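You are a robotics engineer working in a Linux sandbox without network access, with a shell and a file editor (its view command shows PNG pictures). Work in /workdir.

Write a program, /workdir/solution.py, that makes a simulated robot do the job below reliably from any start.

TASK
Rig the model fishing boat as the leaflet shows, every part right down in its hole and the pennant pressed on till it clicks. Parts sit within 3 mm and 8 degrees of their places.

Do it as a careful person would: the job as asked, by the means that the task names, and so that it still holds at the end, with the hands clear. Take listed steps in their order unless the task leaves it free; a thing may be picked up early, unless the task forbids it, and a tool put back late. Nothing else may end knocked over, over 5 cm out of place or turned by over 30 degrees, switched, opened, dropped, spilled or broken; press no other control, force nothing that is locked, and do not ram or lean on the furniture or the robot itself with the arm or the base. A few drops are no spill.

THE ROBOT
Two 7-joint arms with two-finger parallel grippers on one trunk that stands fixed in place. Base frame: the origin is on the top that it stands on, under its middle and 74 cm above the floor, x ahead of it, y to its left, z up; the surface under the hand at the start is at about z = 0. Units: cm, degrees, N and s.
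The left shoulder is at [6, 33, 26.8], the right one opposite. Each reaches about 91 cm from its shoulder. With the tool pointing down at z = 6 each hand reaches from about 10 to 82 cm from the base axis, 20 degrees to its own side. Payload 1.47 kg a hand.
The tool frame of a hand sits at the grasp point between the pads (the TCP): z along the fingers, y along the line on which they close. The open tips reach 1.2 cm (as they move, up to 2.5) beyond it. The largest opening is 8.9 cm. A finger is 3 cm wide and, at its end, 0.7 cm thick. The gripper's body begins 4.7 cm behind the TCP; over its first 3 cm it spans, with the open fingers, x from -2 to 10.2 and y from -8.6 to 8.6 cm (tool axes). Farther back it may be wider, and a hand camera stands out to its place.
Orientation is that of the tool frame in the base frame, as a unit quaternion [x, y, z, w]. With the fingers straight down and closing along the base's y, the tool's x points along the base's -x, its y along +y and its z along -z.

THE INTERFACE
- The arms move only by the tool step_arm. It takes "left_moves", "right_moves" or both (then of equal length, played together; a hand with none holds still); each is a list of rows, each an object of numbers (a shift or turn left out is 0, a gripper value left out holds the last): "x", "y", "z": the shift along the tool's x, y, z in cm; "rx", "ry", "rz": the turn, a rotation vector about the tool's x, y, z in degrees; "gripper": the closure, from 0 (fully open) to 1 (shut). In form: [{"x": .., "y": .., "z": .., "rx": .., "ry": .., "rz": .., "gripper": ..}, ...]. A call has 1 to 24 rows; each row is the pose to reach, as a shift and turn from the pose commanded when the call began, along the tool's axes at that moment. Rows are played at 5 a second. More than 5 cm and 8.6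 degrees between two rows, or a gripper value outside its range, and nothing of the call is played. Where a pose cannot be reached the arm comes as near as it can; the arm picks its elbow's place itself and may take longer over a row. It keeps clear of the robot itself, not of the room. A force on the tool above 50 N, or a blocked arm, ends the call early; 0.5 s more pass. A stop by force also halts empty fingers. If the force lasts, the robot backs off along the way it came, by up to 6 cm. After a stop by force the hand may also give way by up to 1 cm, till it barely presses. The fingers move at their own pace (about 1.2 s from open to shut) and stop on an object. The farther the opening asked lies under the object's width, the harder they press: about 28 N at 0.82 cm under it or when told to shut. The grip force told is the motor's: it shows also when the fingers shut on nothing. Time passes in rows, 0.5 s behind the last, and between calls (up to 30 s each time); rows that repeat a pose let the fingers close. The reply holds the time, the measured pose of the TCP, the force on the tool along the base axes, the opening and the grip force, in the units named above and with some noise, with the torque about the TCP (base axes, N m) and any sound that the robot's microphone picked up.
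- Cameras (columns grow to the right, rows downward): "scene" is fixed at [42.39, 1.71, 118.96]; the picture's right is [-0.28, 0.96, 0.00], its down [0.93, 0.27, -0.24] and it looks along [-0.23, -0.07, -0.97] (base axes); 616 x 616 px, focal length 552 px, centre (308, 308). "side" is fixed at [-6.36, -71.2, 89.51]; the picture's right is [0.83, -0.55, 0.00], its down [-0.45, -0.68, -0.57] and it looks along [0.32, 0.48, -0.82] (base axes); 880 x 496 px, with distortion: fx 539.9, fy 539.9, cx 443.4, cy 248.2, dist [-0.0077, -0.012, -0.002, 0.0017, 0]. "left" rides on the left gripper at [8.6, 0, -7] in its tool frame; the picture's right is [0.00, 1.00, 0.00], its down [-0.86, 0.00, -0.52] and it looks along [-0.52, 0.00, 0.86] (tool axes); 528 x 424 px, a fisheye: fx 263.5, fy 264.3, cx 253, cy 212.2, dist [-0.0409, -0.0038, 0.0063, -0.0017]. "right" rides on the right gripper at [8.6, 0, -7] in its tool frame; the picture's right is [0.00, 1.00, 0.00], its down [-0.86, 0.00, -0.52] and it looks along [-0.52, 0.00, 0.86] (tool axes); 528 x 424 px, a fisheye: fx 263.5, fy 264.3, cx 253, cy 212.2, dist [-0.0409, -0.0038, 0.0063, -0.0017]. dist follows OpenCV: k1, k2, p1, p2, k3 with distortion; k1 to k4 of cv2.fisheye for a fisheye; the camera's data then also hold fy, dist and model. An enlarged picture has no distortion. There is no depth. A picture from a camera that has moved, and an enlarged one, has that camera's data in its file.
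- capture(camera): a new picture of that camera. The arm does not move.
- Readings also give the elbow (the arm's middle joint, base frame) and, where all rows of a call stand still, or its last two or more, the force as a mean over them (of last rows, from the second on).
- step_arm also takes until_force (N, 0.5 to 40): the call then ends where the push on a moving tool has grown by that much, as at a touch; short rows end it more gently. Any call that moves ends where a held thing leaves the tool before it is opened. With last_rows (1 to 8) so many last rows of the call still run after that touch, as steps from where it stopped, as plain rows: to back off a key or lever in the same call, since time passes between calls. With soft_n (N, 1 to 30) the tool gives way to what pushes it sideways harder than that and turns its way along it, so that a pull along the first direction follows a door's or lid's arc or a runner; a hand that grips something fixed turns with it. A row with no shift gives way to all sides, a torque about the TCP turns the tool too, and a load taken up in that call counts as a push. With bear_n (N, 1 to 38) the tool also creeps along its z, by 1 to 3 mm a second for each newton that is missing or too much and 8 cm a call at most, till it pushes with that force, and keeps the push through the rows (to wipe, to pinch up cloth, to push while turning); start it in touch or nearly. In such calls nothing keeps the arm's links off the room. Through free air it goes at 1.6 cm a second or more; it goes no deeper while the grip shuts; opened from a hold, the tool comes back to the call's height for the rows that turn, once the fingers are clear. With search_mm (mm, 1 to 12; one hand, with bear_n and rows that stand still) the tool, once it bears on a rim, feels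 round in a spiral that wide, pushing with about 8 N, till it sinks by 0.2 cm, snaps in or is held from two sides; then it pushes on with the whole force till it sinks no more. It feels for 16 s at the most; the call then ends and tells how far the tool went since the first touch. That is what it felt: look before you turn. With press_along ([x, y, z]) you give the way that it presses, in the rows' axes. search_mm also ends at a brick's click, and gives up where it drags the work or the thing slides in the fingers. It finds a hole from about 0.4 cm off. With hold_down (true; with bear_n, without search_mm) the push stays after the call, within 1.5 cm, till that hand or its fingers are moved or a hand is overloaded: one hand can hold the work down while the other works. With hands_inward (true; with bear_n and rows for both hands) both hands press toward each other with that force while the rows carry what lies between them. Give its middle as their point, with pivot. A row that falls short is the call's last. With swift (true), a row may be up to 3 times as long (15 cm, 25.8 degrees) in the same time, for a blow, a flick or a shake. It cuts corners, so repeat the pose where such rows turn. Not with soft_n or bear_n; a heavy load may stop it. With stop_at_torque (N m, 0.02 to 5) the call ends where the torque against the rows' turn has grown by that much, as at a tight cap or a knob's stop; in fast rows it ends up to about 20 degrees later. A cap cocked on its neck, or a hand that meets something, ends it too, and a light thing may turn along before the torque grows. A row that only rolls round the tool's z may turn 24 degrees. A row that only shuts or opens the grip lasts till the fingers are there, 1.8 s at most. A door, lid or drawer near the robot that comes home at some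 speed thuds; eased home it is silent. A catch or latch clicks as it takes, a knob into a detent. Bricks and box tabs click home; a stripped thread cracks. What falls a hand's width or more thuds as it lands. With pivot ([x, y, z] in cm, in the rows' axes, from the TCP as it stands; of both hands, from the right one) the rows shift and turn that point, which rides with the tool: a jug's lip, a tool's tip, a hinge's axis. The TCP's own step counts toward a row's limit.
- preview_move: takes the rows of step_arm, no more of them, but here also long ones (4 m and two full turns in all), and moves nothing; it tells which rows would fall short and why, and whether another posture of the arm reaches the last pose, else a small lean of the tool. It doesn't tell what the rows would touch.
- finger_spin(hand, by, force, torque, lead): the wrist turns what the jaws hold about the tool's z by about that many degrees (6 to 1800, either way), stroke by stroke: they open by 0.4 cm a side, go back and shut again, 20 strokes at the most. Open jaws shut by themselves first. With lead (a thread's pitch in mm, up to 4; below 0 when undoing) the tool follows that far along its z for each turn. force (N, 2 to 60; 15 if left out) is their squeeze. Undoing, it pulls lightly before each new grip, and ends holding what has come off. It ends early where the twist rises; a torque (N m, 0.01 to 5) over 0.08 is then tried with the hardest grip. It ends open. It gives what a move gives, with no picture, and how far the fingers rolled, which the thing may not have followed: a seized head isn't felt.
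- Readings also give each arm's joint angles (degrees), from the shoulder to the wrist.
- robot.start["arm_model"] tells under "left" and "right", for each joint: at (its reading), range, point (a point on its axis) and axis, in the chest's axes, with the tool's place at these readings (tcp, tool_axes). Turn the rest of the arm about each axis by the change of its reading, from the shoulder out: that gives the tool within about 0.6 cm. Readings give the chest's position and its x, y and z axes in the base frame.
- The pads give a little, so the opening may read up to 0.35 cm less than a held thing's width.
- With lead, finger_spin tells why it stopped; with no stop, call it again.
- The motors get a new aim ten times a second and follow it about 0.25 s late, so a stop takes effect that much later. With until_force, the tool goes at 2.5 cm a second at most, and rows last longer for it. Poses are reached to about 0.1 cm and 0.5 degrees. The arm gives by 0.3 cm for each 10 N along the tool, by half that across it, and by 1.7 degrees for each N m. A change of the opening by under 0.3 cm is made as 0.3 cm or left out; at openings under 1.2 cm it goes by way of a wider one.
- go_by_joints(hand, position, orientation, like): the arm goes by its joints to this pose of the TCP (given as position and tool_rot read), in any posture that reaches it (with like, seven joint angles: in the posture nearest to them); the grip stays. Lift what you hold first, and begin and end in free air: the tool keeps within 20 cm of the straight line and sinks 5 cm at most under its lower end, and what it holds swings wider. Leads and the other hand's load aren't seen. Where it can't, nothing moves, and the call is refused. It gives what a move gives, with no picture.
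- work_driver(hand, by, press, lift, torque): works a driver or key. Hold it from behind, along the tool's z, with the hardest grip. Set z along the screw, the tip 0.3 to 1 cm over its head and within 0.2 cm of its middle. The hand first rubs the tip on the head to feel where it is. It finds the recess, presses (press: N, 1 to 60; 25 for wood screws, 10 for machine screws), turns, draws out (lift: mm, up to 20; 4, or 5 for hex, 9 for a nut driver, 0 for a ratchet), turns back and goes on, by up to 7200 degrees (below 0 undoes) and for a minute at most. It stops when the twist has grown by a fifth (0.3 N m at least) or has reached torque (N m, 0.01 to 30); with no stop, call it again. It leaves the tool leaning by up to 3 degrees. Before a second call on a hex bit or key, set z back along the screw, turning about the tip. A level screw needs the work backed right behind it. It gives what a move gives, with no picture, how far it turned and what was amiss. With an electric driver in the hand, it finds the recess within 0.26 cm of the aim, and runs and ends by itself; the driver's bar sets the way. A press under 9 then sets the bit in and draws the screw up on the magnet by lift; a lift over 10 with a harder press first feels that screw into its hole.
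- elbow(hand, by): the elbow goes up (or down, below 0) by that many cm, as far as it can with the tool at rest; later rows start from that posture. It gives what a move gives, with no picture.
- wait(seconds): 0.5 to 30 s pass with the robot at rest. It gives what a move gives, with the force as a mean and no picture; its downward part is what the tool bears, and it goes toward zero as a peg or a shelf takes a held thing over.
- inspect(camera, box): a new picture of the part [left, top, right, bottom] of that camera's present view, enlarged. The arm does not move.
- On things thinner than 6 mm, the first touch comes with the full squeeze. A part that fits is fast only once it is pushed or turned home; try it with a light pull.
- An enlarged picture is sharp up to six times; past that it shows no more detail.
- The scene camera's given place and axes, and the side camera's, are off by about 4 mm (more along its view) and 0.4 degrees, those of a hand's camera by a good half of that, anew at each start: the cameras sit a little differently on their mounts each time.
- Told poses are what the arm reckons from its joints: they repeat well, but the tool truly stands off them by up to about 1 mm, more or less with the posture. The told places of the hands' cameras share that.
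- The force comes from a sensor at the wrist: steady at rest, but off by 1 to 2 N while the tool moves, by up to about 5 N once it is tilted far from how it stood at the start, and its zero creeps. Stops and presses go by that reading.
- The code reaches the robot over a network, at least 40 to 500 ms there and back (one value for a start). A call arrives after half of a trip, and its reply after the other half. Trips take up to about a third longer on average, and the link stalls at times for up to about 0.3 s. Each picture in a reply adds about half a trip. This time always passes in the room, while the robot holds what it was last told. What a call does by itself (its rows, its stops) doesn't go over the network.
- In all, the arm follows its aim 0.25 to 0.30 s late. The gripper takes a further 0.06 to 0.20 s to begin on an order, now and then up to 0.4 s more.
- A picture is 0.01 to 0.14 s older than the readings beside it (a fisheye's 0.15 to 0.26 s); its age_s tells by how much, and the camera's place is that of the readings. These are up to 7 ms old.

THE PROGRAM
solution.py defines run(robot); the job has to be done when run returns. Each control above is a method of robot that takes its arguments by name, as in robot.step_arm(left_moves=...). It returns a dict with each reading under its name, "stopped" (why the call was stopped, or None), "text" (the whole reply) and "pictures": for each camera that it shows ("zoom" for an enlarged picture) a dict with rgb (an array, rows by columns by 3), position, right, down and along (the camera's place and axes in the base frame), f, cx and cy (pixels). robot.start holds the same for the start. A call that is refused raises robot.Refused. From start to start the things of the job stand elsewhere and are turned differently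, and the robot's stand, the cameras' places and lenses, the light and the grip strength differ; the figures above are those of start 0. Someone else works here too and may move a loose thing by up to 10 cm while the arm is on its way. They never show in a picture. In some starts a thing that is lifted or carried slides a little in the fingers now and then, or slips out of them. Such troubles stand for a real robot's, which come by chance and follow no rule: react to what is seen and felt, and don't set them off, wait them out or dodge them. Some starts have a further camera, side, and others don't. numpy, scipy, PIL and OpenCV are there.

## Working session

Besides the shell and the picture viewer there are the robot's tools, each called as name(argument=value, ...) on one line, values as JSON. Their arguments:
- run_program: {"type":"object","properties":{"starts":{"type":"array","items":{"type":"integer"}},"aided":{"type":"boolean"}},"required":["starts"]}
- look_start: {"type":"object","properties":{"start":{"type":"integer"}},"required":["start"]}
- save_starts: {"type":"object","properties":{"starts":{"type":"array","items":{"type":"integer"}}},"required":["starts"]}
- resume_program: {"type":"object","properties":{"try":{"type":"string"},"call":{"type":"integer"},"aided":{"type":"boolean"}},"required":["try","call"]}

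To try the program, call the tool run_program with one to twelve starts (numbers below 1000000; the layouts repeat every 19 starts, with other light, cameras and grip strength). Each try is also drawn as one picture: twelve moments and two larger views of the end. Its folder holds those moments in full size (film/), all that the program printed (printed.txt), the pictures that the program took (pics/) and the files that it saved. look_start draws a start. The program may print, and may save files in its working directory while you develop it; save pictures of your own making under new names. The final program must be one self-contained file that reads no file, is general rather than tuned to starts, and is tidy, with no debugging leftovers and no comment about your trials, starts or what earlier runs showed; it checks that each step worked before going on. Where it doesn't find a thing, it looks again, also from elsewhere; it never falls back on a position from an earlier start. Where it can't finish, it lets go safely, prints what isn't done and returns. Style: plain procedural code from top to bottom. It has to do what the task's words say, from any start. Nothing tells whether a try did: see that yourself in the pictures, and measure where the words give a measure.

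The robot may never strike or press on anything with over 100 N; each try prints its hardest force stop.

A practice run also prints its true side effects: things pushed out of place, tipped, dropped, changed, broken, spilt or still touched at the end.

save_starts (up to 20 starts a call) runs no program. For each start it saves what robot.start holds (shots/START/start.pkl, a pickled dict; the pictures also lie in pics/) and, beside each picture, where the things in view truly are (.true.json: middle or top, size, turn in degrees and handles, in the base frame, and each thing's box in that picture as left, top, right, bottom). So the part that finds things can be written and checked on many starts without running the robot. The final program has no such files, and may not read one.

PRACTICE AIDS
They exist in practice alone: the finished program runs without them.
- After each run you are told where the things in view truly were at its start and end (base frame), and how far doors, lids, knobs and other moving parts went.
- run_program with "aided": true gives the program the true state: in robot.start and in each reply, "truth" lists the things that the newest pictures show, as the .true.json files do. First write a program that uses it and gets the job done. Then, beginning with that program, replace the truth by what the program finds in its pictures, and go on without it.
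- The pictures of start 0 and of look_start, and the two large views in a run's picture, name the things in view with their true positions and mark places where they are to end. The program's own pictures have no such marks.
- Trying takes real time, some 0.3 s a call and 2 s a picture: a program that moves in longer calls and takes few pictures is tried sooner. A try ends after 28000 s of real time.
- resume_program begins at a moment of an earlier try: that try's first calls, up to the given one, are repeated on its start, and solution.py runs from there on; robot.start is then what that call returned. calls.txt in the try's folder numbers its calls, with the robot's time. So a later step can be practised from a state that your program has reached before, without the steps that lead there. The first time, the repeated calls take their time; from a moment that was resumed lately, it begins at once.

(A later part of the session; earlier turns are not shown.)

```bash
cd /workdir && cp solution.py /tmp/solution_dev52.py && cp solution.py x/solution_dev52.py && cat src/*.py > solution.py && python3 -c "import ast;ast.parse(open('solution.py').read())" && sed -n 1,620p solution.py
```

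```text
"""Rig the model fishing boat in the leaflet's order.

The hand cameras find the hull, the racks and the loose parts by matching the kit's shapes to their pictures.
For each part a hand, a grip and a free way are planned; the part is measured in the fingers, lined up with its
seat by sight, pushed down by feel and then looked at again. The pennant is pressed on until it is heard to click.
A part that slides, drops or has been moved is searched for and taken anew.
"""

import contextlib
import functools
import time

import cv2
import numpy as np
from scipy import ndimage
from scipy.sparse.csgraph import dijkstra
from scipy.spatial import ConvexHull, cKDTree
from scipy.spatial.transform import Rotation

# ---------------------------------------------------------------- poses (4 x 4, cm)

EX, EY, EZ = np.eye(3)


def pose(point=(0, 0, 0), axes=np.eye(3)):
    T = np.eye(4)
    T[:3, :3] = axes
    T[:3, 3] = point
    return T


def turn(axis, degrees):
    return cv2.Rodrigues(np.asarray(axis, float) * np.radians(degrees))[0]


def turn_vector(axes):
    return Rotation.from_matrix(axes).as_rotvec(degrees=True)


def turn_angle(axes):
    return np.degrees(np.arccos(np.clip((np.trace(axes[:3, :3]) - 1) / 2, -1, 1)))


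def inverse(T):
    return pose(-T[:3, 3] @ T[:3, :3], T[:3, :3].T)


def apply(T, points):
    return np.asarray(points) @ T[:3, :3].T + T[:3, 3]


def shifted(T, shift):
    return pose(T[:3, 3] + shift, T[:3, :3])


def twist(change):
    """The pose for a shift (cm) and a rotation vector (radians)."""
    return pose(change[:3], cv2.Rodrigues(np.array(change[3:], float))[0])


def twists(changes):
    poses = np.tile(np.eye(4), (len(changes), 1, 1))
    poses[:, :3, 3], poses[:, :3, :3] = changes[:, :3], Rotation.from_rotvec(changes[:, 3:]).as_matrix()
    return poses


def apply_each(poses, points):
    return points @ poses[:, :3, :3].transpose(0, 2, 1) + poses[:, None, :3, 3]


def is_near(A, B, distance, angle):
    return np.linalg.norm(A[:3, 3] - B[:3, 3]) < distance and turn_angle(inverse(A) @ B) < angle


def unit(v):
    return v / (np.linalg.norm(v, axis=-1, keepdims=True) + 1e-12)


# ---------------------------------------------------------------- shapes made of convex solids


def span(size):
    return (-size / 2, size / 2) if np.isscalar(size) else size


def box(x, y, z, bevel=0.0):
    """Corners of a box; each side is a length about zero or a (low, high) pair."""
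    corners = np.array([(a, b, c) for a in span(x) for b in span(y) for c in span(z)], float)
    if not bevel:
        return corners
    inward = np.sign(corners.mean(0) - corners) * bevel
    return np.vstack([corners + inward * (1 - axis) for axis in np.eye(3)])


def lathe(profile, at=(0, 0, 0), axes=np.eye(3), sides=20):
    """Corners of a round solid from (radius, height) pairs."""
    angles = np.arange(sides) * 2 * np.pi / sides
    rings = [(r * np.cos(a), r * np.sin(a), z) for r, z in profile for a in angles]
    return apply(pose(at, axes), rings)


def rod(start, end, radius, sides=12):
    along = unit(np.subtract(end, start))
    across = unit(np.cross(along, EZ))
    axes = np.array([across, np.cross(along, across), along]).T
    length = np.linalg.norm(np.subtract(end, start))
    return lathe([(radius, 0), (radius, length)], start, axes, sides)


def plate(outline, thickness):
    """Corners of a flat solid from its outline in x and z."""
    return np.array([(x, y, z) for x, z in outline for y in span(thickness)], float)


def peg(x, y, length, at=(0, 0, 0)):
    """A square peg with a tapered end; a negative length points down."""
    shaft = box(x, y, (0, length - 0.14 * np.sign(length)))
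    return np.vstack([shaft, box(x - 0.2, y - 0.2, (length, length))[::2]]) + at


def thin(points, spacing):
    """One of the points from each cell of a grid."""
    cells = np.round(points / spacing) @ (1, 1e3, 1e6)
    return points[np.unique(cells, return_index=True)[1]]


def shape(*solids):
    """Join (colour, corners) pairs into one shape with its edges, faces and surface dots."""
    corners, planes, first_plane, ends, normals, owner, facets = [], [], [], [], [], [], []
    for number, (_, points) in enumerate(solids):
        skin = ConvexHull(points)
        faces = skin.equations
        for i, (triangle, neighbours) in enumerate(zip(skin.simplices, skin.neighbors)):
            facets.append((points[triangle], faces[i, :3], number))
            for k, j in enumerate(neighbours):
                if i < j and faces[i, :3] @ faces[j, :3] < 0.99999:
                    ends.append(np.delete(triangle, k) + len(corners))
                    normals.append((faces[i, :3], faces[j, :3]))
                    owner.append(number)
        first_plane.append(len(planes))
        planes.extend(np.unique(np.round(faces, 5), axis=0))
        corners.extend(points)
    corners, planes = np.array(corners), np.array(planes)
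    triangles, facing, source = map(np.array, zip(*facets))
    sides = triangles[:, 1:] - triangles[:, :1]
    areas = np.linalg.norm(np.cross(sides[:, 0], sides[:, 1]), axis=1) / 2
    chance = np.random.default_rng(0)
    count = int(np.clip(areas.sum() * 40, 2000, 15000))
    drawn = chance.choice(len(areas), count, p=areas / areas.sum())
    dots = np.einsum("nk,nkj->nj", chance.dirichlet((1, 1, 1), count), triangles[drawn])
    beyond = (dots + facing[drawn] * 0.002) @ planes[:, :3].T + planes[:, 3]
    outside = np.maximum.reduceat(beyond, first_plane, axis=1).min(1) > 0
    dots, drawn = dots[outside], drawn[outside]
    middle = (corners.min(0) + corners.max(0)) / 2
    return dict(solids=solids, corners=corners, planes=planes, first_plane=first_plane,
                ends=np.array(ends), normals=np.array(normals), owner=np.array(owner),
                colours=np.array([colour for colour, _ in solids]),
                dots=dots, dot_normals=facing[drawn], dot_owner=source[drawn],
                area=areas.sum() * outside.mean(), middle=middle,
                radius=np.linalg.norm(corners - middle, axis=1).max(),
                crust=thin(np.vstack([corners, dots]), 0.25 if areas.sum() < 2500 else 0.5))


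def ray_hits(body, eye, targets):
    """For each ray and solid: the share of the way to the target at which it enters, or inf."""
    planes = body["planes"]
    slope = (targets - eye) @ planes[:, :3].T + 1e-12
    share = -(planes[:, :3] @ eye + planes[:, 3]) / slope
    enter = np.maximum.reduceat(np.where(slope < 0, share, 0), body["first_plane"], axis=1)
    leave = np.minimum.reduceat(np.where(slope > 0, share, np.inf), body["first_plane"], axis=1)
    return np.where(enter < leave, enter, np.inf)


# ---------------------------------------------------------------- the kit and what stands around it
# A part's origin lies on the axis of its peg or socket, level with the face it sits on; x is forward.


def spot(x, y, size):
    """The dark mouth of a round (diameter) or square (two sides) hole."""
    if np.isscalar(size):
        return "dark", lathe([(size / 2, -0.01), (size / 2, 0.008)], (x, y, 0), sides=16)
    return "dark", box(*size, (-0.01, 0.008)) + (x, y, 0)


def round_peg(radius, length):
    return lathe([(radius, 0), (radius, 0.13 - length), (radius - 0.1, -length)])


def collar(radius, height):
    return lathe([(radius, 0), (radius, height - 0.06), (radius - 0.06, height)])


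def deck_plan(inset, *heights):
    """Corners round the outline of the deck, drawn in by the inset, at each of the heights."""
    half = (3.22, 3.93, 4.52, 4.98, 5.28, 5.46, 5.5, 5.39, 5.02, 4.35, 3.36, 1.95, 0.25)
    side = np.column_stack([np.linspace(-1, 1, 13) * (16.5 - inset), np.subtract(half, inset)])
    return np.array([(x, y, z) for z in heights for x, y in np.vstack([side, side[::-1] * (1, -1)])])


def gaff_rig(colour, boom, throat, peak):
    """Boom, gaff and cloth of a four-cornered sail."""
    return (("brown", rod((0, 0, 4.6), (-boom, 0, 5), 0.235)),
            ("brown", rod((0, 0, throat), (peak[0], 0, peak[1]), 0.195)),
            (colour, plate([(0, 4.6), (0.3 - boom, 5), peak, (0, throat)], 0.2)))


def finger_layer(half, base, tip, rounding, inner, outer):
    side = [(half, base), (half, tip - rounding), (half - 0.3 * rounding, tip - 0.3 * rounding),
            (half - rounding, tip)]
    return "black", plate(side + [(-x, z) for x, z in side], (inner, outer))


HOLES = {"rudder": (0.72, 0.72), "mizzen": (0.82, 0.82), "deckhouse": (1.62, 2.42), "hatch": (2.82, 3.22),
         "mainsail": (1.02, 1.02), "windlass": (0.72, 2.02), "jib": (2.02, 0.82), "cask": 0.82, "pole": 0.62}

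# In the leaflet's order: what each part goes on, and where.
SEATS = {
    "rudder": ("hull", pose((-15.3, 0, 0))),
    "tiller": ("rudder", pose((-2.1, 0, 1.2))),
    "deckhouse": ("hull", pose((-7.1, 0, 0))),
    "hatch": ("hull", pose((-1.7, 0, 0))),
    "cask": ("hull", pose((-3.9, -3.9, 0))),
    "windlass": ("hull", pose((7.9, 0, 0))),
    "mizzen": ("hull", pose((-10.9, 0, 0))),
    "mainsail": ("hull", pose((3.5, 0, 0))),
    "jib": ("hull", pose((12.1, 0, 0))),
    "pole 1": ("hull", pose((3.5, -3.8, 0))),
    "pole 2": ("hull", pose((3.5, 3.8, 0))),
    "pennant": ("mainsail", pose((0, 0, 18.4)))}

RAKE = turn(EY, -1.9)    # a mast leans in its hole under the weight of its sail

# The slot that each part has in its rack.
SLOTS = {
    "rudder": ("sail_rack", pose((6.55, -8, 4.6))),
    "mizzen": ("sail_rack", pose((7, -2.5, 0), RAKE)),
    "mainsail": ("sail_rack", pose((7, 8.5, 0), RAKE)),
    "jib": ("sail_rack", pose((-0.8, 3, 0))),
    "pole 1": ("sail_rack", pose((-6, -8, 0))),
    "pole 2": ("sail_rack", pose((-6, -2.5, 0))),
    "tiller": ("fittings_rack", pose((-5.5, -7, 0))),
    "pennant": ("fittings_rack", pose((5, -7, 0))),
    "deckhouse": ("fittings_rack", pose((-3.9, 7.5, 0))),
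    "hatch": ("fittings_rack", pose((4, 7.5, 0))),
    "windlass": ("fittings_rack", pose((-3.9, 0, 0))),
    "cask": ("fittings_rack", pose((4, 0, 0)))}
FITTINGS = ("deckhouse", "hatch", "windlass", "cask")

DECK_HOLES = [spot(*T[:2, 3], HOLES[name.split()[0]]) for name, (on, T) in SEATS.items() if on == "hull"]
WATERLINES = ((-0.05, 1, 1), (-2, 1, 1), (-3.5, 0.97, 0.86), (-5, 0.92, 0.55), (-6.2, 0.86, 0.08))

SHAPES = {
    "hull": shape(("any", np.vstack([deck_plan(0, z) * (long, wide, 1) + (16.5 * long - 16.5, 0, 0)
                                     for z, long, wide in WATERLINES])),
                  ("any", box((-12.5, 10.5), 8.4, (-8, -7.1))),
                  *[("any", box(0.8, 6.6, (-7.2, -4.8)) + (x, 0, 0)) for x in (-7.6, 4.6)],
                  ("wood", deck_plan(0.02, -0.1, 0)), *DECK_HOLES,
                  *[("white", rod(a, b, 0.175, 6)) for a, b in zip(deck_plan(0, 0), deck_plan(0, 0, 0)[1:])]),
    "sail_rack": shape(("wood", box(19, 21, (-2.4, 0), 0.06))),
    "fittings_rack": shape(("wood", box(14, 21, (-2.4, 0), 0.06)),
                           *[spot(*SLOTS[name][1][:2, 3], HOLES[name]) for name in FITTINGS],
                           *[("any", peg(0.5, 0.5, 0.9, SLOTS[name][1][:3, 3])) for name in ("tiller", "pennant")]),
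    "rudder": shape(("white", box((-2.8, 0.6), 1.2, (0, 1.2), 0.07)), ("white", peg(0.8, 0.8, 1.7, (-2.1, 0, 1))),
                    ("red", peg(0.7, 0.7, -1.35)), ("red", box((-2.8, -1.54), 0.5, (-6.6, 0.1))),
                    ("red", plate([(-2.8, -1.2), (-4.6, -4), (-4.6, -6.6), (-1.54, -6.6), (-1.54, -1.2)], 0.5))),
    "tiller": shape(("dark", box(1.77, 1.77, (0, 1.3), 0.03)), ("black", box(0.8, 0.8, (-0.004, 1.304))),
                    ("dark", box((0.5, 4.97), 0.58, (0.06, 1.24), 0.12))),
    "deckhouse": shape(("red", box(3.6, 4, (2.17, 2.6), 0.12)), ("white", box(3.2, 3.6, (0, 2.3), 0.05)),
                       ("white", peg(1.6, 2.4, -1.2)),
                       *[("black", rod((x, -1.82, 1.25), (x, 1.82, 1.25), 0.3)) for x in (-0.7, 0.7)]),
    "hatch": shape(("green", box(3.6, 4, (0, 1.4), 0.09)), ("green", peg(2.8, 3.2, -1)),
                   *[("wood", box(x, 4, (1.38, 1.5))) for x in ((0.8, 1.2), (-1.2, -0.8))]),
    "cask": shape(("brown", lathe([(0.79, 0), (0.91, 0.6), (0.93, 1.2), (0.91, 1.8), (0.79, 2.39)])),
                  ("brown", round_peg(0.4, 1.2)),
                  *[("black", lathe([(0.935, z - 0.11), (0.935, z + 0.11)])) for z in (0.55, 1.83)]),
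    "windlass": shape(("black", box(1.4, 3.6, (0, 0.4), 0.07)), ("black", peg(0.7, 2, -1.2)),
                      *[("black", box(1.2, y, (0.2, 1.91), 0.08)) for y in ((1.1, 1.5), (-1.5, -1.1))],
                      *[("yellow", lathe([(0.45, 0), (0.55, y)], (0, 0, 1.24), turn(EX, 90), 12))
                        for y in (1.1, -1.1)]),
    "mizzen": shape(("white", collar(0.75, 0.5)), ("brown", lathe([(0.395, 0.1), (0.315, 13.5)])),
                    ("brown", peg(0.8, 0.8, -1.8)), *gaff_rig("yellow", 7.8, 9, (-4.65, 12.17))),
    "mainsail": shape(("white", collar(0.85, 0.5)), ("brown", lathe([(0.495, 0.1), (0.4, 18.45)])),
                      ("brown", peg(1, 1, -1.8)), ("brown", lathe([(0.25, 18.46), (0.25, 19.25), (0.15, 19.45)])),
                      *[("dark", lathe([(r, z - 0.002), (r, z + 0.01)])) for r, z in ((0.402, 18.45), (0.152, 19.45))],
                      *gaff_rig("red", 12.48, 12.27, (-7.55, 16.62))),
    "jib": shape(("brown", box(2.76, 1.39, (0, 1.37), 0.08)), ("brown", peg(2, 0.8, -1.8)),
                 ("brown", rod((0, 0, 0.75), (8.37, 0, 1.09), 0.295)),
                 ("white", plate([(-3.39, 3.39), (-5.97, 14.46), (7.8, 1.19)], 0.22))),
    "pole": shape(("wood", collar(0.545, 0.45)), ("wood", lathe([(0.405, 0.1), (0.345, 13.5)])),
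                  ("white", lathe([(0.345, 13.5), (0.28, 16.5)])), ("wood", round_peg(0.3, 1.8))),
    "pennant": shape(("yellow", lathe([(0.645, 0), (0.645, 1.58), (0.31, 1.95)])),
                     ("blue", plate([(-3.6, 1), (-0.5, 0.28), (-0.5, 1.72)], 0.16))),
    "bottle": shape(("juice", lathe([(2.6, 0), (2.6, 9.8), (2.3, 11.3), (1.5, 13)])),
                    ("any", lathe([(1.5, 13), (1.5, 16.5)]))),
    "leaflet": shape(("white", plate([(0, 0.6), (13.9, 26.5), (14.1, 26.4), (0.2, 0.5)], 42)),
                     ("any", plate([(0.4, 0), (14.1, 26), (19.3, 0)], 41.6))),
    "clutter": shape(("any", box((-12, 45), (-16, -6), (0, 17))), ("any", box((-12, 45), (-80, -16), (0, 25))),
                     ("any", box((27, 45), (-16, -6), (0, 27)))),
    "foot": shape(("any", lathe([(6.4, 0), (6.4, 1.5)])), ("any", lathe([(4.8, 0), (4.8, 20)]))),
    "post": shape(("any", lathe([(4.8, 0), (4.8, 12)])), ("any", box((-11, 6), 6, (9, 12)))),
    "finger": shape(finger_layer(1.46, -3.65, -0.04, 0.26, 0, 0.19), finger_layer(1.6, -4, 0, 0.26, 0.19, 0.69),
                    finger_layer(0.79, -4.3, -0.78, 0.47, 0.69, 1.39), ("any", box(3.4, (0.1, 4.4), (-9, -3.4)))),
    "palm": shape(("any", np.vstack([box(4, 10, (-5, -4.7)), box(7.6, 10, (-15, -9))])))}


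def headings(*angles):
    return [turn(EZ, angle - 90) for angle in angles]


# Where the pads may take a part: the point between them, the turns that give the line on which
< truncated lines 311-334 >
....4), headings(*range(0, 360, 10)), 1.87, 0.5),
             ((0, 0, 0.6), END_TO_END, 3.6, 1)],
    "windlass": [((0, 0, -0.8), LENGTHWISE, 0.7, 0), ((0, 0, -0.8), ACROSS, 2, 0), ((0, 0, 0.3), END_TO_END, 3, 1)],
    "mizzen": [((0, 0, 2.5), ANY_WAY, 0.77, 0), ((0, 0, 0), ANY_WAY, 1.5, 2), ((-4.6, 0, 8), ACROSS, 0.2, 1),
               ((0, 0, 7), ACROSS, 0.72, 1)],
    "mainsail": [((0, 0, 2.5), ANY_WAY, 0.97, 0), ((0, 0, 0), ANY_WAY, 1.7, 2), ((-8.5, 0, 9.5), ACROSS, 0.2, 1),
                 ((0, 0, 8.5), ACROSS, 0.9, 1)],
    "jib": [((0, 0, -1.2), LENGTHWISE, 2, 0), ((0, 0, -1.2), ACROSS, 0.8, 0), ((6, 0, 1), ACROSS, 0.6, 1),
            ((-0.4, 0, -0.2), END_TO_END, 3.17, 1)],
    "pole": [((0, 0, z), ANY_WAY, 0.77, 0) for z in (3, 8, 10.5)],
    "pennant": [((-2.3, 0, 1), ACROSS, 0.16, 0), ((0, 0, 1), END_TO_END, 1.95, 1)]}

# How far each part goes in from the first touch.
STROKES = {"rudder": 1.4, "tiller": 1.5, "deckhouse": 1.2, "hatch": 1.0, "cask": 1.2, "windlass": 1.2,
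           "mizzen": 1.8, "mainsail": 1.8, "jib": 1.8, "pole": 1.8, "pennant": 1.1}

TOPS = ("hull", "fittings_rack", "sail_rack")
ROUND = ("cask", "pole", "bottle")
REVERSIBLE = ("deckhouse", "hatch", "windlass")


def kind(name):
    return name.split()[0]


def same_turns(name, every=30):
    """The turns about its own axis under which a thing looks and fits the same."""
    every = every if kind(name) in ROUND else 180 if name in REVERSIBLE else 360
    return [pose(axes=turn(EZ, angle)) for angle in range(0, 360, every)]


@functools.cache
def rest_poses(name):
    """The ways in which a thing can rest on a level top at z = 0, with its middle over the origin."""
    body = SHAPES[kind(name)]
    downs = [-EZ]
    if name in SEATS:
        centre = body["dots"].mean(0)
        faces = ConvexHull(body["corners"]).equations
        heights = -(faces[:, :3] @ centre + faces[:, 3])
        downs = []
        for down in faces[np.argsort(heights), :3]:
            nudged = down + 0.07 * unit(np.cross(down, lathe([(1, 0.4), (1, -0.4)], sides=6)))
            met = faces[np.argmax(nudged @ faces[:, :3].T / heights, axis=1), :3]
            twins = np.array([T[:3, :3] @ down for T in same_turns(name, 6)])
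            if (met @ twins.T).max(1).min() > 0.99 and all((twins @ known).max() < 0.97 for known in downs):
                downs.append(down)
    poses = []
    for down in downs:
        if kind(name) in ROUND:
            down = np.array([0, np.hypot(*down[:2]), down[2]])
        axes = turn(unit(np.cross(down + 1e-9, -EZ)), np.degrees(np.arccos(np.clip(-down[2], -1, 1))))
        x, y, _ = axes @ body["middle"]
        poses.append(pose((-x, -y, (body["corners"] @ down).max()), axes))
    return poses


# ---------------------------------------------------------------- the arms and the room they need

HANDS = ("left", "right")
OTHER = {"left": "right", "right": "left"}
MIRROR = {"left": np.array([1.0, -1, 1]), "right": np.ones(3)}
WIDEST = 8.87
CAMERA = pose((8.6, 0, -7), turn(EY, -31.15) @ turn(EZ, 90))
TO_CAMERA = np.array([0.6, 0, -0.8])    # from the finger tips

# The right arm stretched upright, from its shoulder; the left one is its mirror image.
JOINTS = np.array([(0, 0, 0), (0, 0, 0), (0, 0, 0), (5.25, 0, 29.3),
                   (-2.5, 0, 63.55), (-2.5, 0, 63.55), (-10.1, 0, 88.23)])
LOWEST = np.array([-163, -104, -163, 40, -163, -83, -160])
HIGHEST = np.array([163, 106, 163, 174, 163, 166, 160])
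PARKED = np.array([-150.0, -8, 80, 84, 0, 90, 0])
# Balls that cover the links: link, x, y, z, radius.
LINK_BALLS = np.array([
    (1, 0, 7, 0, 5.8), (1, 0, 8, 6, 5), (1, 0, 7, 11, 5.5), (1, 0, 1, 11, 5.5), (1, 0, 0, 17, 4.8),
    (2, 1, 0, 23, 4.8), (2, 5.25, 3, 29.3, 5.3), (2, 5.25, -2, 29.3, 5),
    (3, 5.25, -7, 29.3, 5.3), (3, 1, -8, 33, 4.5), (3, -2.5, -6.5, 37, 5), (3, -2.5, 0, 38, 5),
    (3, -2.5, 0, 43, 4.6), (4, -2.5, 0, 48, 4.6), (4, -2.5, -4, 53, 4), (4, -2.5, -6, 58, 3.8),
    (4, -2.5, -4.5, 63.5, 4.6), (5, -2.5, 1.5, 63.5, 4.8), (5, -9.5, 0, 59.5, 4.3),
    (5, -10.1, 0, 65, 4.3)])
UPPER_ARM, FOREARM, WRIST, HAND, PALM = slice(0, 5), slice(5, 15), slice(15, None), slice(21, None), slice(21, 22)
FOOT_BALLS = np.array([(0, 0, -25, 6.8), (0, 0, -19, 5.4), (0, 0, -13, 5.4), (0, 0, -7, 5.4), (0, 0, 0, 5.7)])
POST_BALLS = np.array([(0, 0, 3, 5.5), (0, 0, 9, 5.5), (4, 0, 10, 3), (-7, 0, 10, 5), (-9.5, 1, 79, 8)]
                      + [(0.5 - 0.207 * z, 0, z, 3) for z in range(14, 76, 3)])

now = {}       # the robot, its newest reply, and what is known about each hand
places = {}    # the pose of each thing that has been found and is not in a hand


def tip_reach(width):
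    """How far the finger tips stand beyond the TCP at that opening."""
    return np.sqrt(5.5 ** 2 - (width / 2 - 0.89) ** 2) - 2.9


def both_sides(balls):
    return np.vstack([balls, np.multiply(balls, (1, -1, 1, 1))])


def rough_hand(width):
    """A few large balls that cover the gripper, in the tool frame."""
    y, z = width / 2, tip_reach(width)
    body = [(0, 0, -18, 4.8), (0, 0, -12.5, 4.5), (9.2, 0, -8.4, 2.2), (6, 0, -10.8, 2.4), (-3.7, 0, -9.9, 2.5)]
    side = [(0, y + 0.4, z - 1.4, 1.9), (0, y + 0.9, z - 4, 2), (0, 3.2 + 0.35 * width, z - 7, 2.5),
            (0, 2.2, -7.6, 3.3)]
    return np.vstack([body, both_sides(side)])


def fine_hand(width):
    """Many small balls that follow the fingers closely and the rest of the gripper with room to spare."""
    y, z = width / 2, tip_reach(width)
    side = [(x, y + 0.33, z - 0.33 - 0.7 * i, 0.33) for x in np.linspace(-1.27, 1.27, 5) for i in range(6)]
    side += [(x, y + out, z - 0.12, 0.17) for x in (-1.48, 1.48) for out in (0.1, 0.58)]
    side += [(x, y + 0.8, z - 1.35 - 0.9 * i, 0.58) for x in (-0.3, 0.3) for i in range(4)]
    for x in (-0.9, 0.9):
        side += [(x, y + 1.2, z - 4.7, 1.15), (x, y + 2.7, z - 6.1, 1.6)]
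        side += [(x, across, -6.1, 2.25) for across in (0.7, 2.2, 3.7)]
    side += [(0, 3.8 + 0.35 * width, z - 7.2, 2.3), (0, 2.2, -9, 3.6), (-4.4, 0.7, -9, 1.8), (-4.4, 0.7, -10.8, 1.8)]
    body = [(0, 0, -18, 5.4), (0, 0, -15, 5), (0, 0, -12, 4.9),
            (9.3, 0, -8.3, 2.5), (7.3, 0, -10, 2.4), (5.2, 0, -11.3, 2.4)]
    return np.vstack([body, both_sides(side)])


def hinge(degrees, joint):
    """Rotation matrices for angles of a joint; the even joints turn about z, the odd ones about y."""
    c, s = np.cos(np.radians(degrees)), np.sin(np.radians(degrees))
    i, j, k = (2, 0, 1) if joint % 2 else (0, 1, 2)
    axes = np.zeros((len(c), 3, 3))
    axes[:, i, i], axes[:, j, j], axes[:, j, i], axes[:, i, j], axes[:, k, k] = c, c, s, -s, 1
    return axes


def link_frames(hand, postures):
    """Axes (mirrored for the left arm) and joint points of all links in each posture."""
    postures = np.atleast_2d(postures)
    axes, points = np.empty((len(postures), 7, 3, 3)), np.empty((len(postures), 7, 3))
    frame, point = np.diag(MIRROR[hand]), now[hand]["shoulder"]
    for joint in range(7):
        point = point + frame @ (JOINTS[joint] - JOINTS[max(joint - 1, 0)])
        frame = frame @ hinge(postures[:, joint], joint)
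        axes[:, joint], points[:, joint] = frame, point
    return axes, points


def tool_at(hand, posture):
    axes, points = link_frames(hand, posture)
    return pose(points[0, 6], axes[0, 6] * MIRROR[hand] * (-1, -1, 1))


def postures_for(hand, T):
    """A spread of the postures within the joints' range that put the tool at T."""
    roll = np.tile(np.arange(-160.0, 161, 5), 2)
    flange = MIRROR[hand][:, None] * T[:3, :3] * MIRROR[hand] * (-1, -1, 1)
    last = flange @ hinge(-roll, 6)
    wrist = MIRROR[hand] * (T[:3, 3] - now[hand]["shoulder"]) - last @ (JOINTS[6] - JOINTS[5])
    upper, fore = JOINTS[3], JOINTS[4] - JOINTS[3]
    bend = ((wrist ** 2).sum(1) - upper @ upper - fore @ fore) / (2 * np.sqrt((upper @ upper) * (fore @ fore)))
    elbow = np.degrees(np.arccos(bend.clip(-1, 1)) + np.arccos(unit(upper) @ unit(fore)))
    before = -fore - upper @ hinge(elbow, 3)
    after = -np.einsum("nji,nj->ni", last, wrist)
    sine = -after[:, 1] / before[:, 0]
    swing = np.arcsin(sine.clip(-1, 1))
    swing[len(roll) // 2:] = np.pi - swing[len(roll) // 2:]
    nod = np.arctan2(before[:, 0] * np.cos(swing), before[:, 2]) - np.arctan2(after[:, 0], after[:, 2])
    outer = np.column_stack([elbow, np.degrees(swing), np.degrees(nod), roll])
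    ball = last @ (hinge(outer[:, 0], 3) @ hinge(outer[:, 1], 4) @ hinge(outer[:, 2], 5)).transpose(0, 2, 1)
    inner = np.degrees([np.arctan2(ball[:, 1, 2], ball[:, 0, 2]), np.arccos(ball[:, 2, 2].clip(-1, 1)),
                        np.arctan2(ball[:, 2, 1], -ball[:, 2, 0])]).T
    found = np.hstack([inner, outer])[(abs(bend) < 1) & (abs(sine) < 1)]
    found = np.vstack([found, found * (1, -1, 1, 1, 1, 1, 1) + (180, 0, 180, 0, 0, 0, 0)])
    found = (found + 180) % 360 - 180
    return found[in_range(found)]


def in_range(postures):
    return ((postures >= LOWEST) & (postures <= HIGHEST)).all(-1)


def strain(postures):
    """How awkward postures are: twisted, or near the end of a joint's range."""
    share = (2 * postures - LOWEST - HIGHEST) / (HIGHEST - LOWEST)
    return 0.6 * (share ** 10).sum(-1) + share ** 2 @ (0.5, 0.1, 0.9, 0, 0.9, 0.1, 0.1)


def follow(hand, posture, poses):
    """The postures through which the arm follows the poses with the least motion, or None."""
    way = []
    for T in poses:
        for _ in range(8):
            axes, points = (value[0] for value in link_frames(hand, posture))
            tool = axes[6] * MIRROR[hand] * (-1, -1, 1)
            error = np.r_[(T[:3, 3] - points[6]) / 30, cv2.Rodrigues(T[:3, :3] @ tool.T)[0].ravel()]
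            if error @ error < 1e-5:
                break
            spins = np.array([axes[j, :, 1] if j % 2 else axes[j, :, 2] for j in range(7)]) * MIRROR[hand][1]
            rates = np.vstack([np.cross(spins, points[6] - points).T / 30, spins.T])
            posture = posture + np.degrees(rates.T @ np.linalg.solve(rates @ rates.T + 1e-4 * np.eye(6), error))
        if error @ error >= 1e-5 or not in_range(posture):
            return None
        way.append(posture)
    return np.array(way)


def arm_balls(hand, postures, tool_balls):
    """Centres (posture, ball, xyz) and radii of the balls of the links and of the tool."""
    axes, points = link_frames(hand, postures)
    link = np.r_[LINK_BALLS[:, 0].astype(int), np.full(len(tool_balls), 6)]
    local = np.vstack([LINK_BALLS[:, 1:4] - JOINTS[link[:len(LINK_BALLS)]],
                       tool_balls[:, :3] * MIRROR[hand] * (-1, -1, 1)])
    centres = np.einsum("nbij,bj->nbi", axes[:, link], local) + points[:, link]
    return centres, np.r_[LINK_BALLS[:, 4], tool_balls[:, 3]]


def ball_gaps(centres, radii, other_centres, other_radii):
    """For each posture, the least gap between two sets of balls."""
    squares = ((centres ** 2).sum(-1)[..., None] + (other_centres ** 2).sum(-1)[..., None, :]
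               - 2 * centres @ np.swapaxes(other_centres, -1, -2))
    return (np.sqrt(abs(squares)) - radii[:, None] - other_radii).min((-1, -2))


def robot_gaps(hand, centres, radii, other_arm):
    """For each posture, the least gap to the post, to the other arm and within the arm itself."""
    own_foot, other_foot = (FOOT_BALLS + np.r_[now[side]["shoulder"], 0] for side in (hand, OTHER[hand]))
    fixed, feet = np.vstack([POST_BALLS, other_foot, other_arm]), np.vstack([own_foot[:4], other_foot])
    return np.min([ball_gaps(centres, radii, fixed[:, :3], fixed[:, 3]),
                   ball_gaps(centres[:, PALM], radii[PALM] + 1.7, feet[:, :3], feet[:, 3]),
                   ball_gaps(centres[:, WRIST], radii[WRIST], own_foot[:, :3], own_foot[:, 3]),
                   ball_gaps(centres[:, WRIST], radii[WRIST], centres[:, UPPER_ARM], radii[UPPER_ARM]),
                   ball_gaps(centres[:, HAND], radii[HAND], centres[:, FOREARM], radii[FOREARM])], axis=0)


def room_gaps(room, centres, radii, enough=5.0):
    """For each set of balls, the least gap (up to enough) to the things and the table."""
    gaps = centres[..., 2] - radii - room["floor"]
    for group in (radii < 1, radii >= 1):
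        if group.any():
            far = room["tree"].query(centres[..., group, :], distance_upper_bound=radii[group].max() + enough)[0]
            gaps[..., group] = np.minimum(gaps[..., group], far - radii[group])
    return np.minimum(gaps.min(-1) - room.get("spare", 0), enough)


def free_gaps(hand, postures, tool_balls, room, other_arm, enough=5.0):
    """For each posture, the least gap of the whole arm to anything."""
    centres, radii = arm_balls(hand, postures, tool_balls)
    moving = slice(FOREARM.start, None)
    return np.minimum(room_gaps(room, centres[:, moving], radii[moving], enough),
                      robot_gaps(hand, centres, radii, other_arm))


def find_way(hand, first, last, tool_balls, room, other_arm, direct):
    """Postures from first to last between which the joints may turn evenly, or None."""
    chance = now["chance"]
    ends = free_gaps(hand, [first, last], tool_balls, room, other_arm) - 0.3
    for count, margin in ((0, 3), (150, 3), (400, 2), (800, 1.2)):
        share, raised = chance.random((2, count, 1))
        nodes = first + (last - first) * (1.4 * share - 0.2).clip(0, 1)
        nodes[:, 1::2] += ((-25, 50, 0) - nodes[:, 1::2]) * raised ** 2
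        nodes += chance.normal(size=(count, 7)) * chance.random((count, 1)) * (10 + count / 15)
        nodes = np.vstack([first, last, nodes[in_range(nodes)]])
        keep = free_gaps(hand, nodes, tool_balls, room, other_arm) > margin + 1
        keep[:2] = True
        nodes = nodes[keep][:200]
        lengths = np.linalg.norm((nodes[:, None] - nodes) * (1, 1.5, 1, 1.2, 0.6, 0.6, 0.25), axis=2) + 10
        tools = link_frames(hand, nodes)[1][:, 6]
        lengths += 4 * np.linalg.norm((tools[:, None] - tools) * (1, 1, 2), axis=2)
        lengths[:2, :2] *= direct
        for _ in range(1 + count):
            before = dijkstra(lengths, indices=1, return_predecessors=True)[1]
            if before[0] < 0:
                break
            route = [0]
            while route[-1] != 1:
                route.append(before[route[-1]])
            for a, b in zip(route, route[1:]):
                steps = np.linspace(nodes[a], nodes[b], int(abs(nodes[a] - nodes[b]).max() / 2) + 2)
                eased = [gap + 0.1 * abs(steps - end).max(1) for gap, end in zip(ends, (first, last))]
                needed = np.minimum(np.min(eased, axis=0), margin)
                if (free_gaps(hand, steps, tool_balls, room, other_arm, margin) < needed).any():
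                    lengths[a, b] = lengths[b, a] = 0
                    lengths[[a, b]] *= 1.08
                    lengths[:, [a, b]] *= 1.08
                    break
            else:
                return nodes[route]
    return None


# ---------------------------------------------------------------- moving
```

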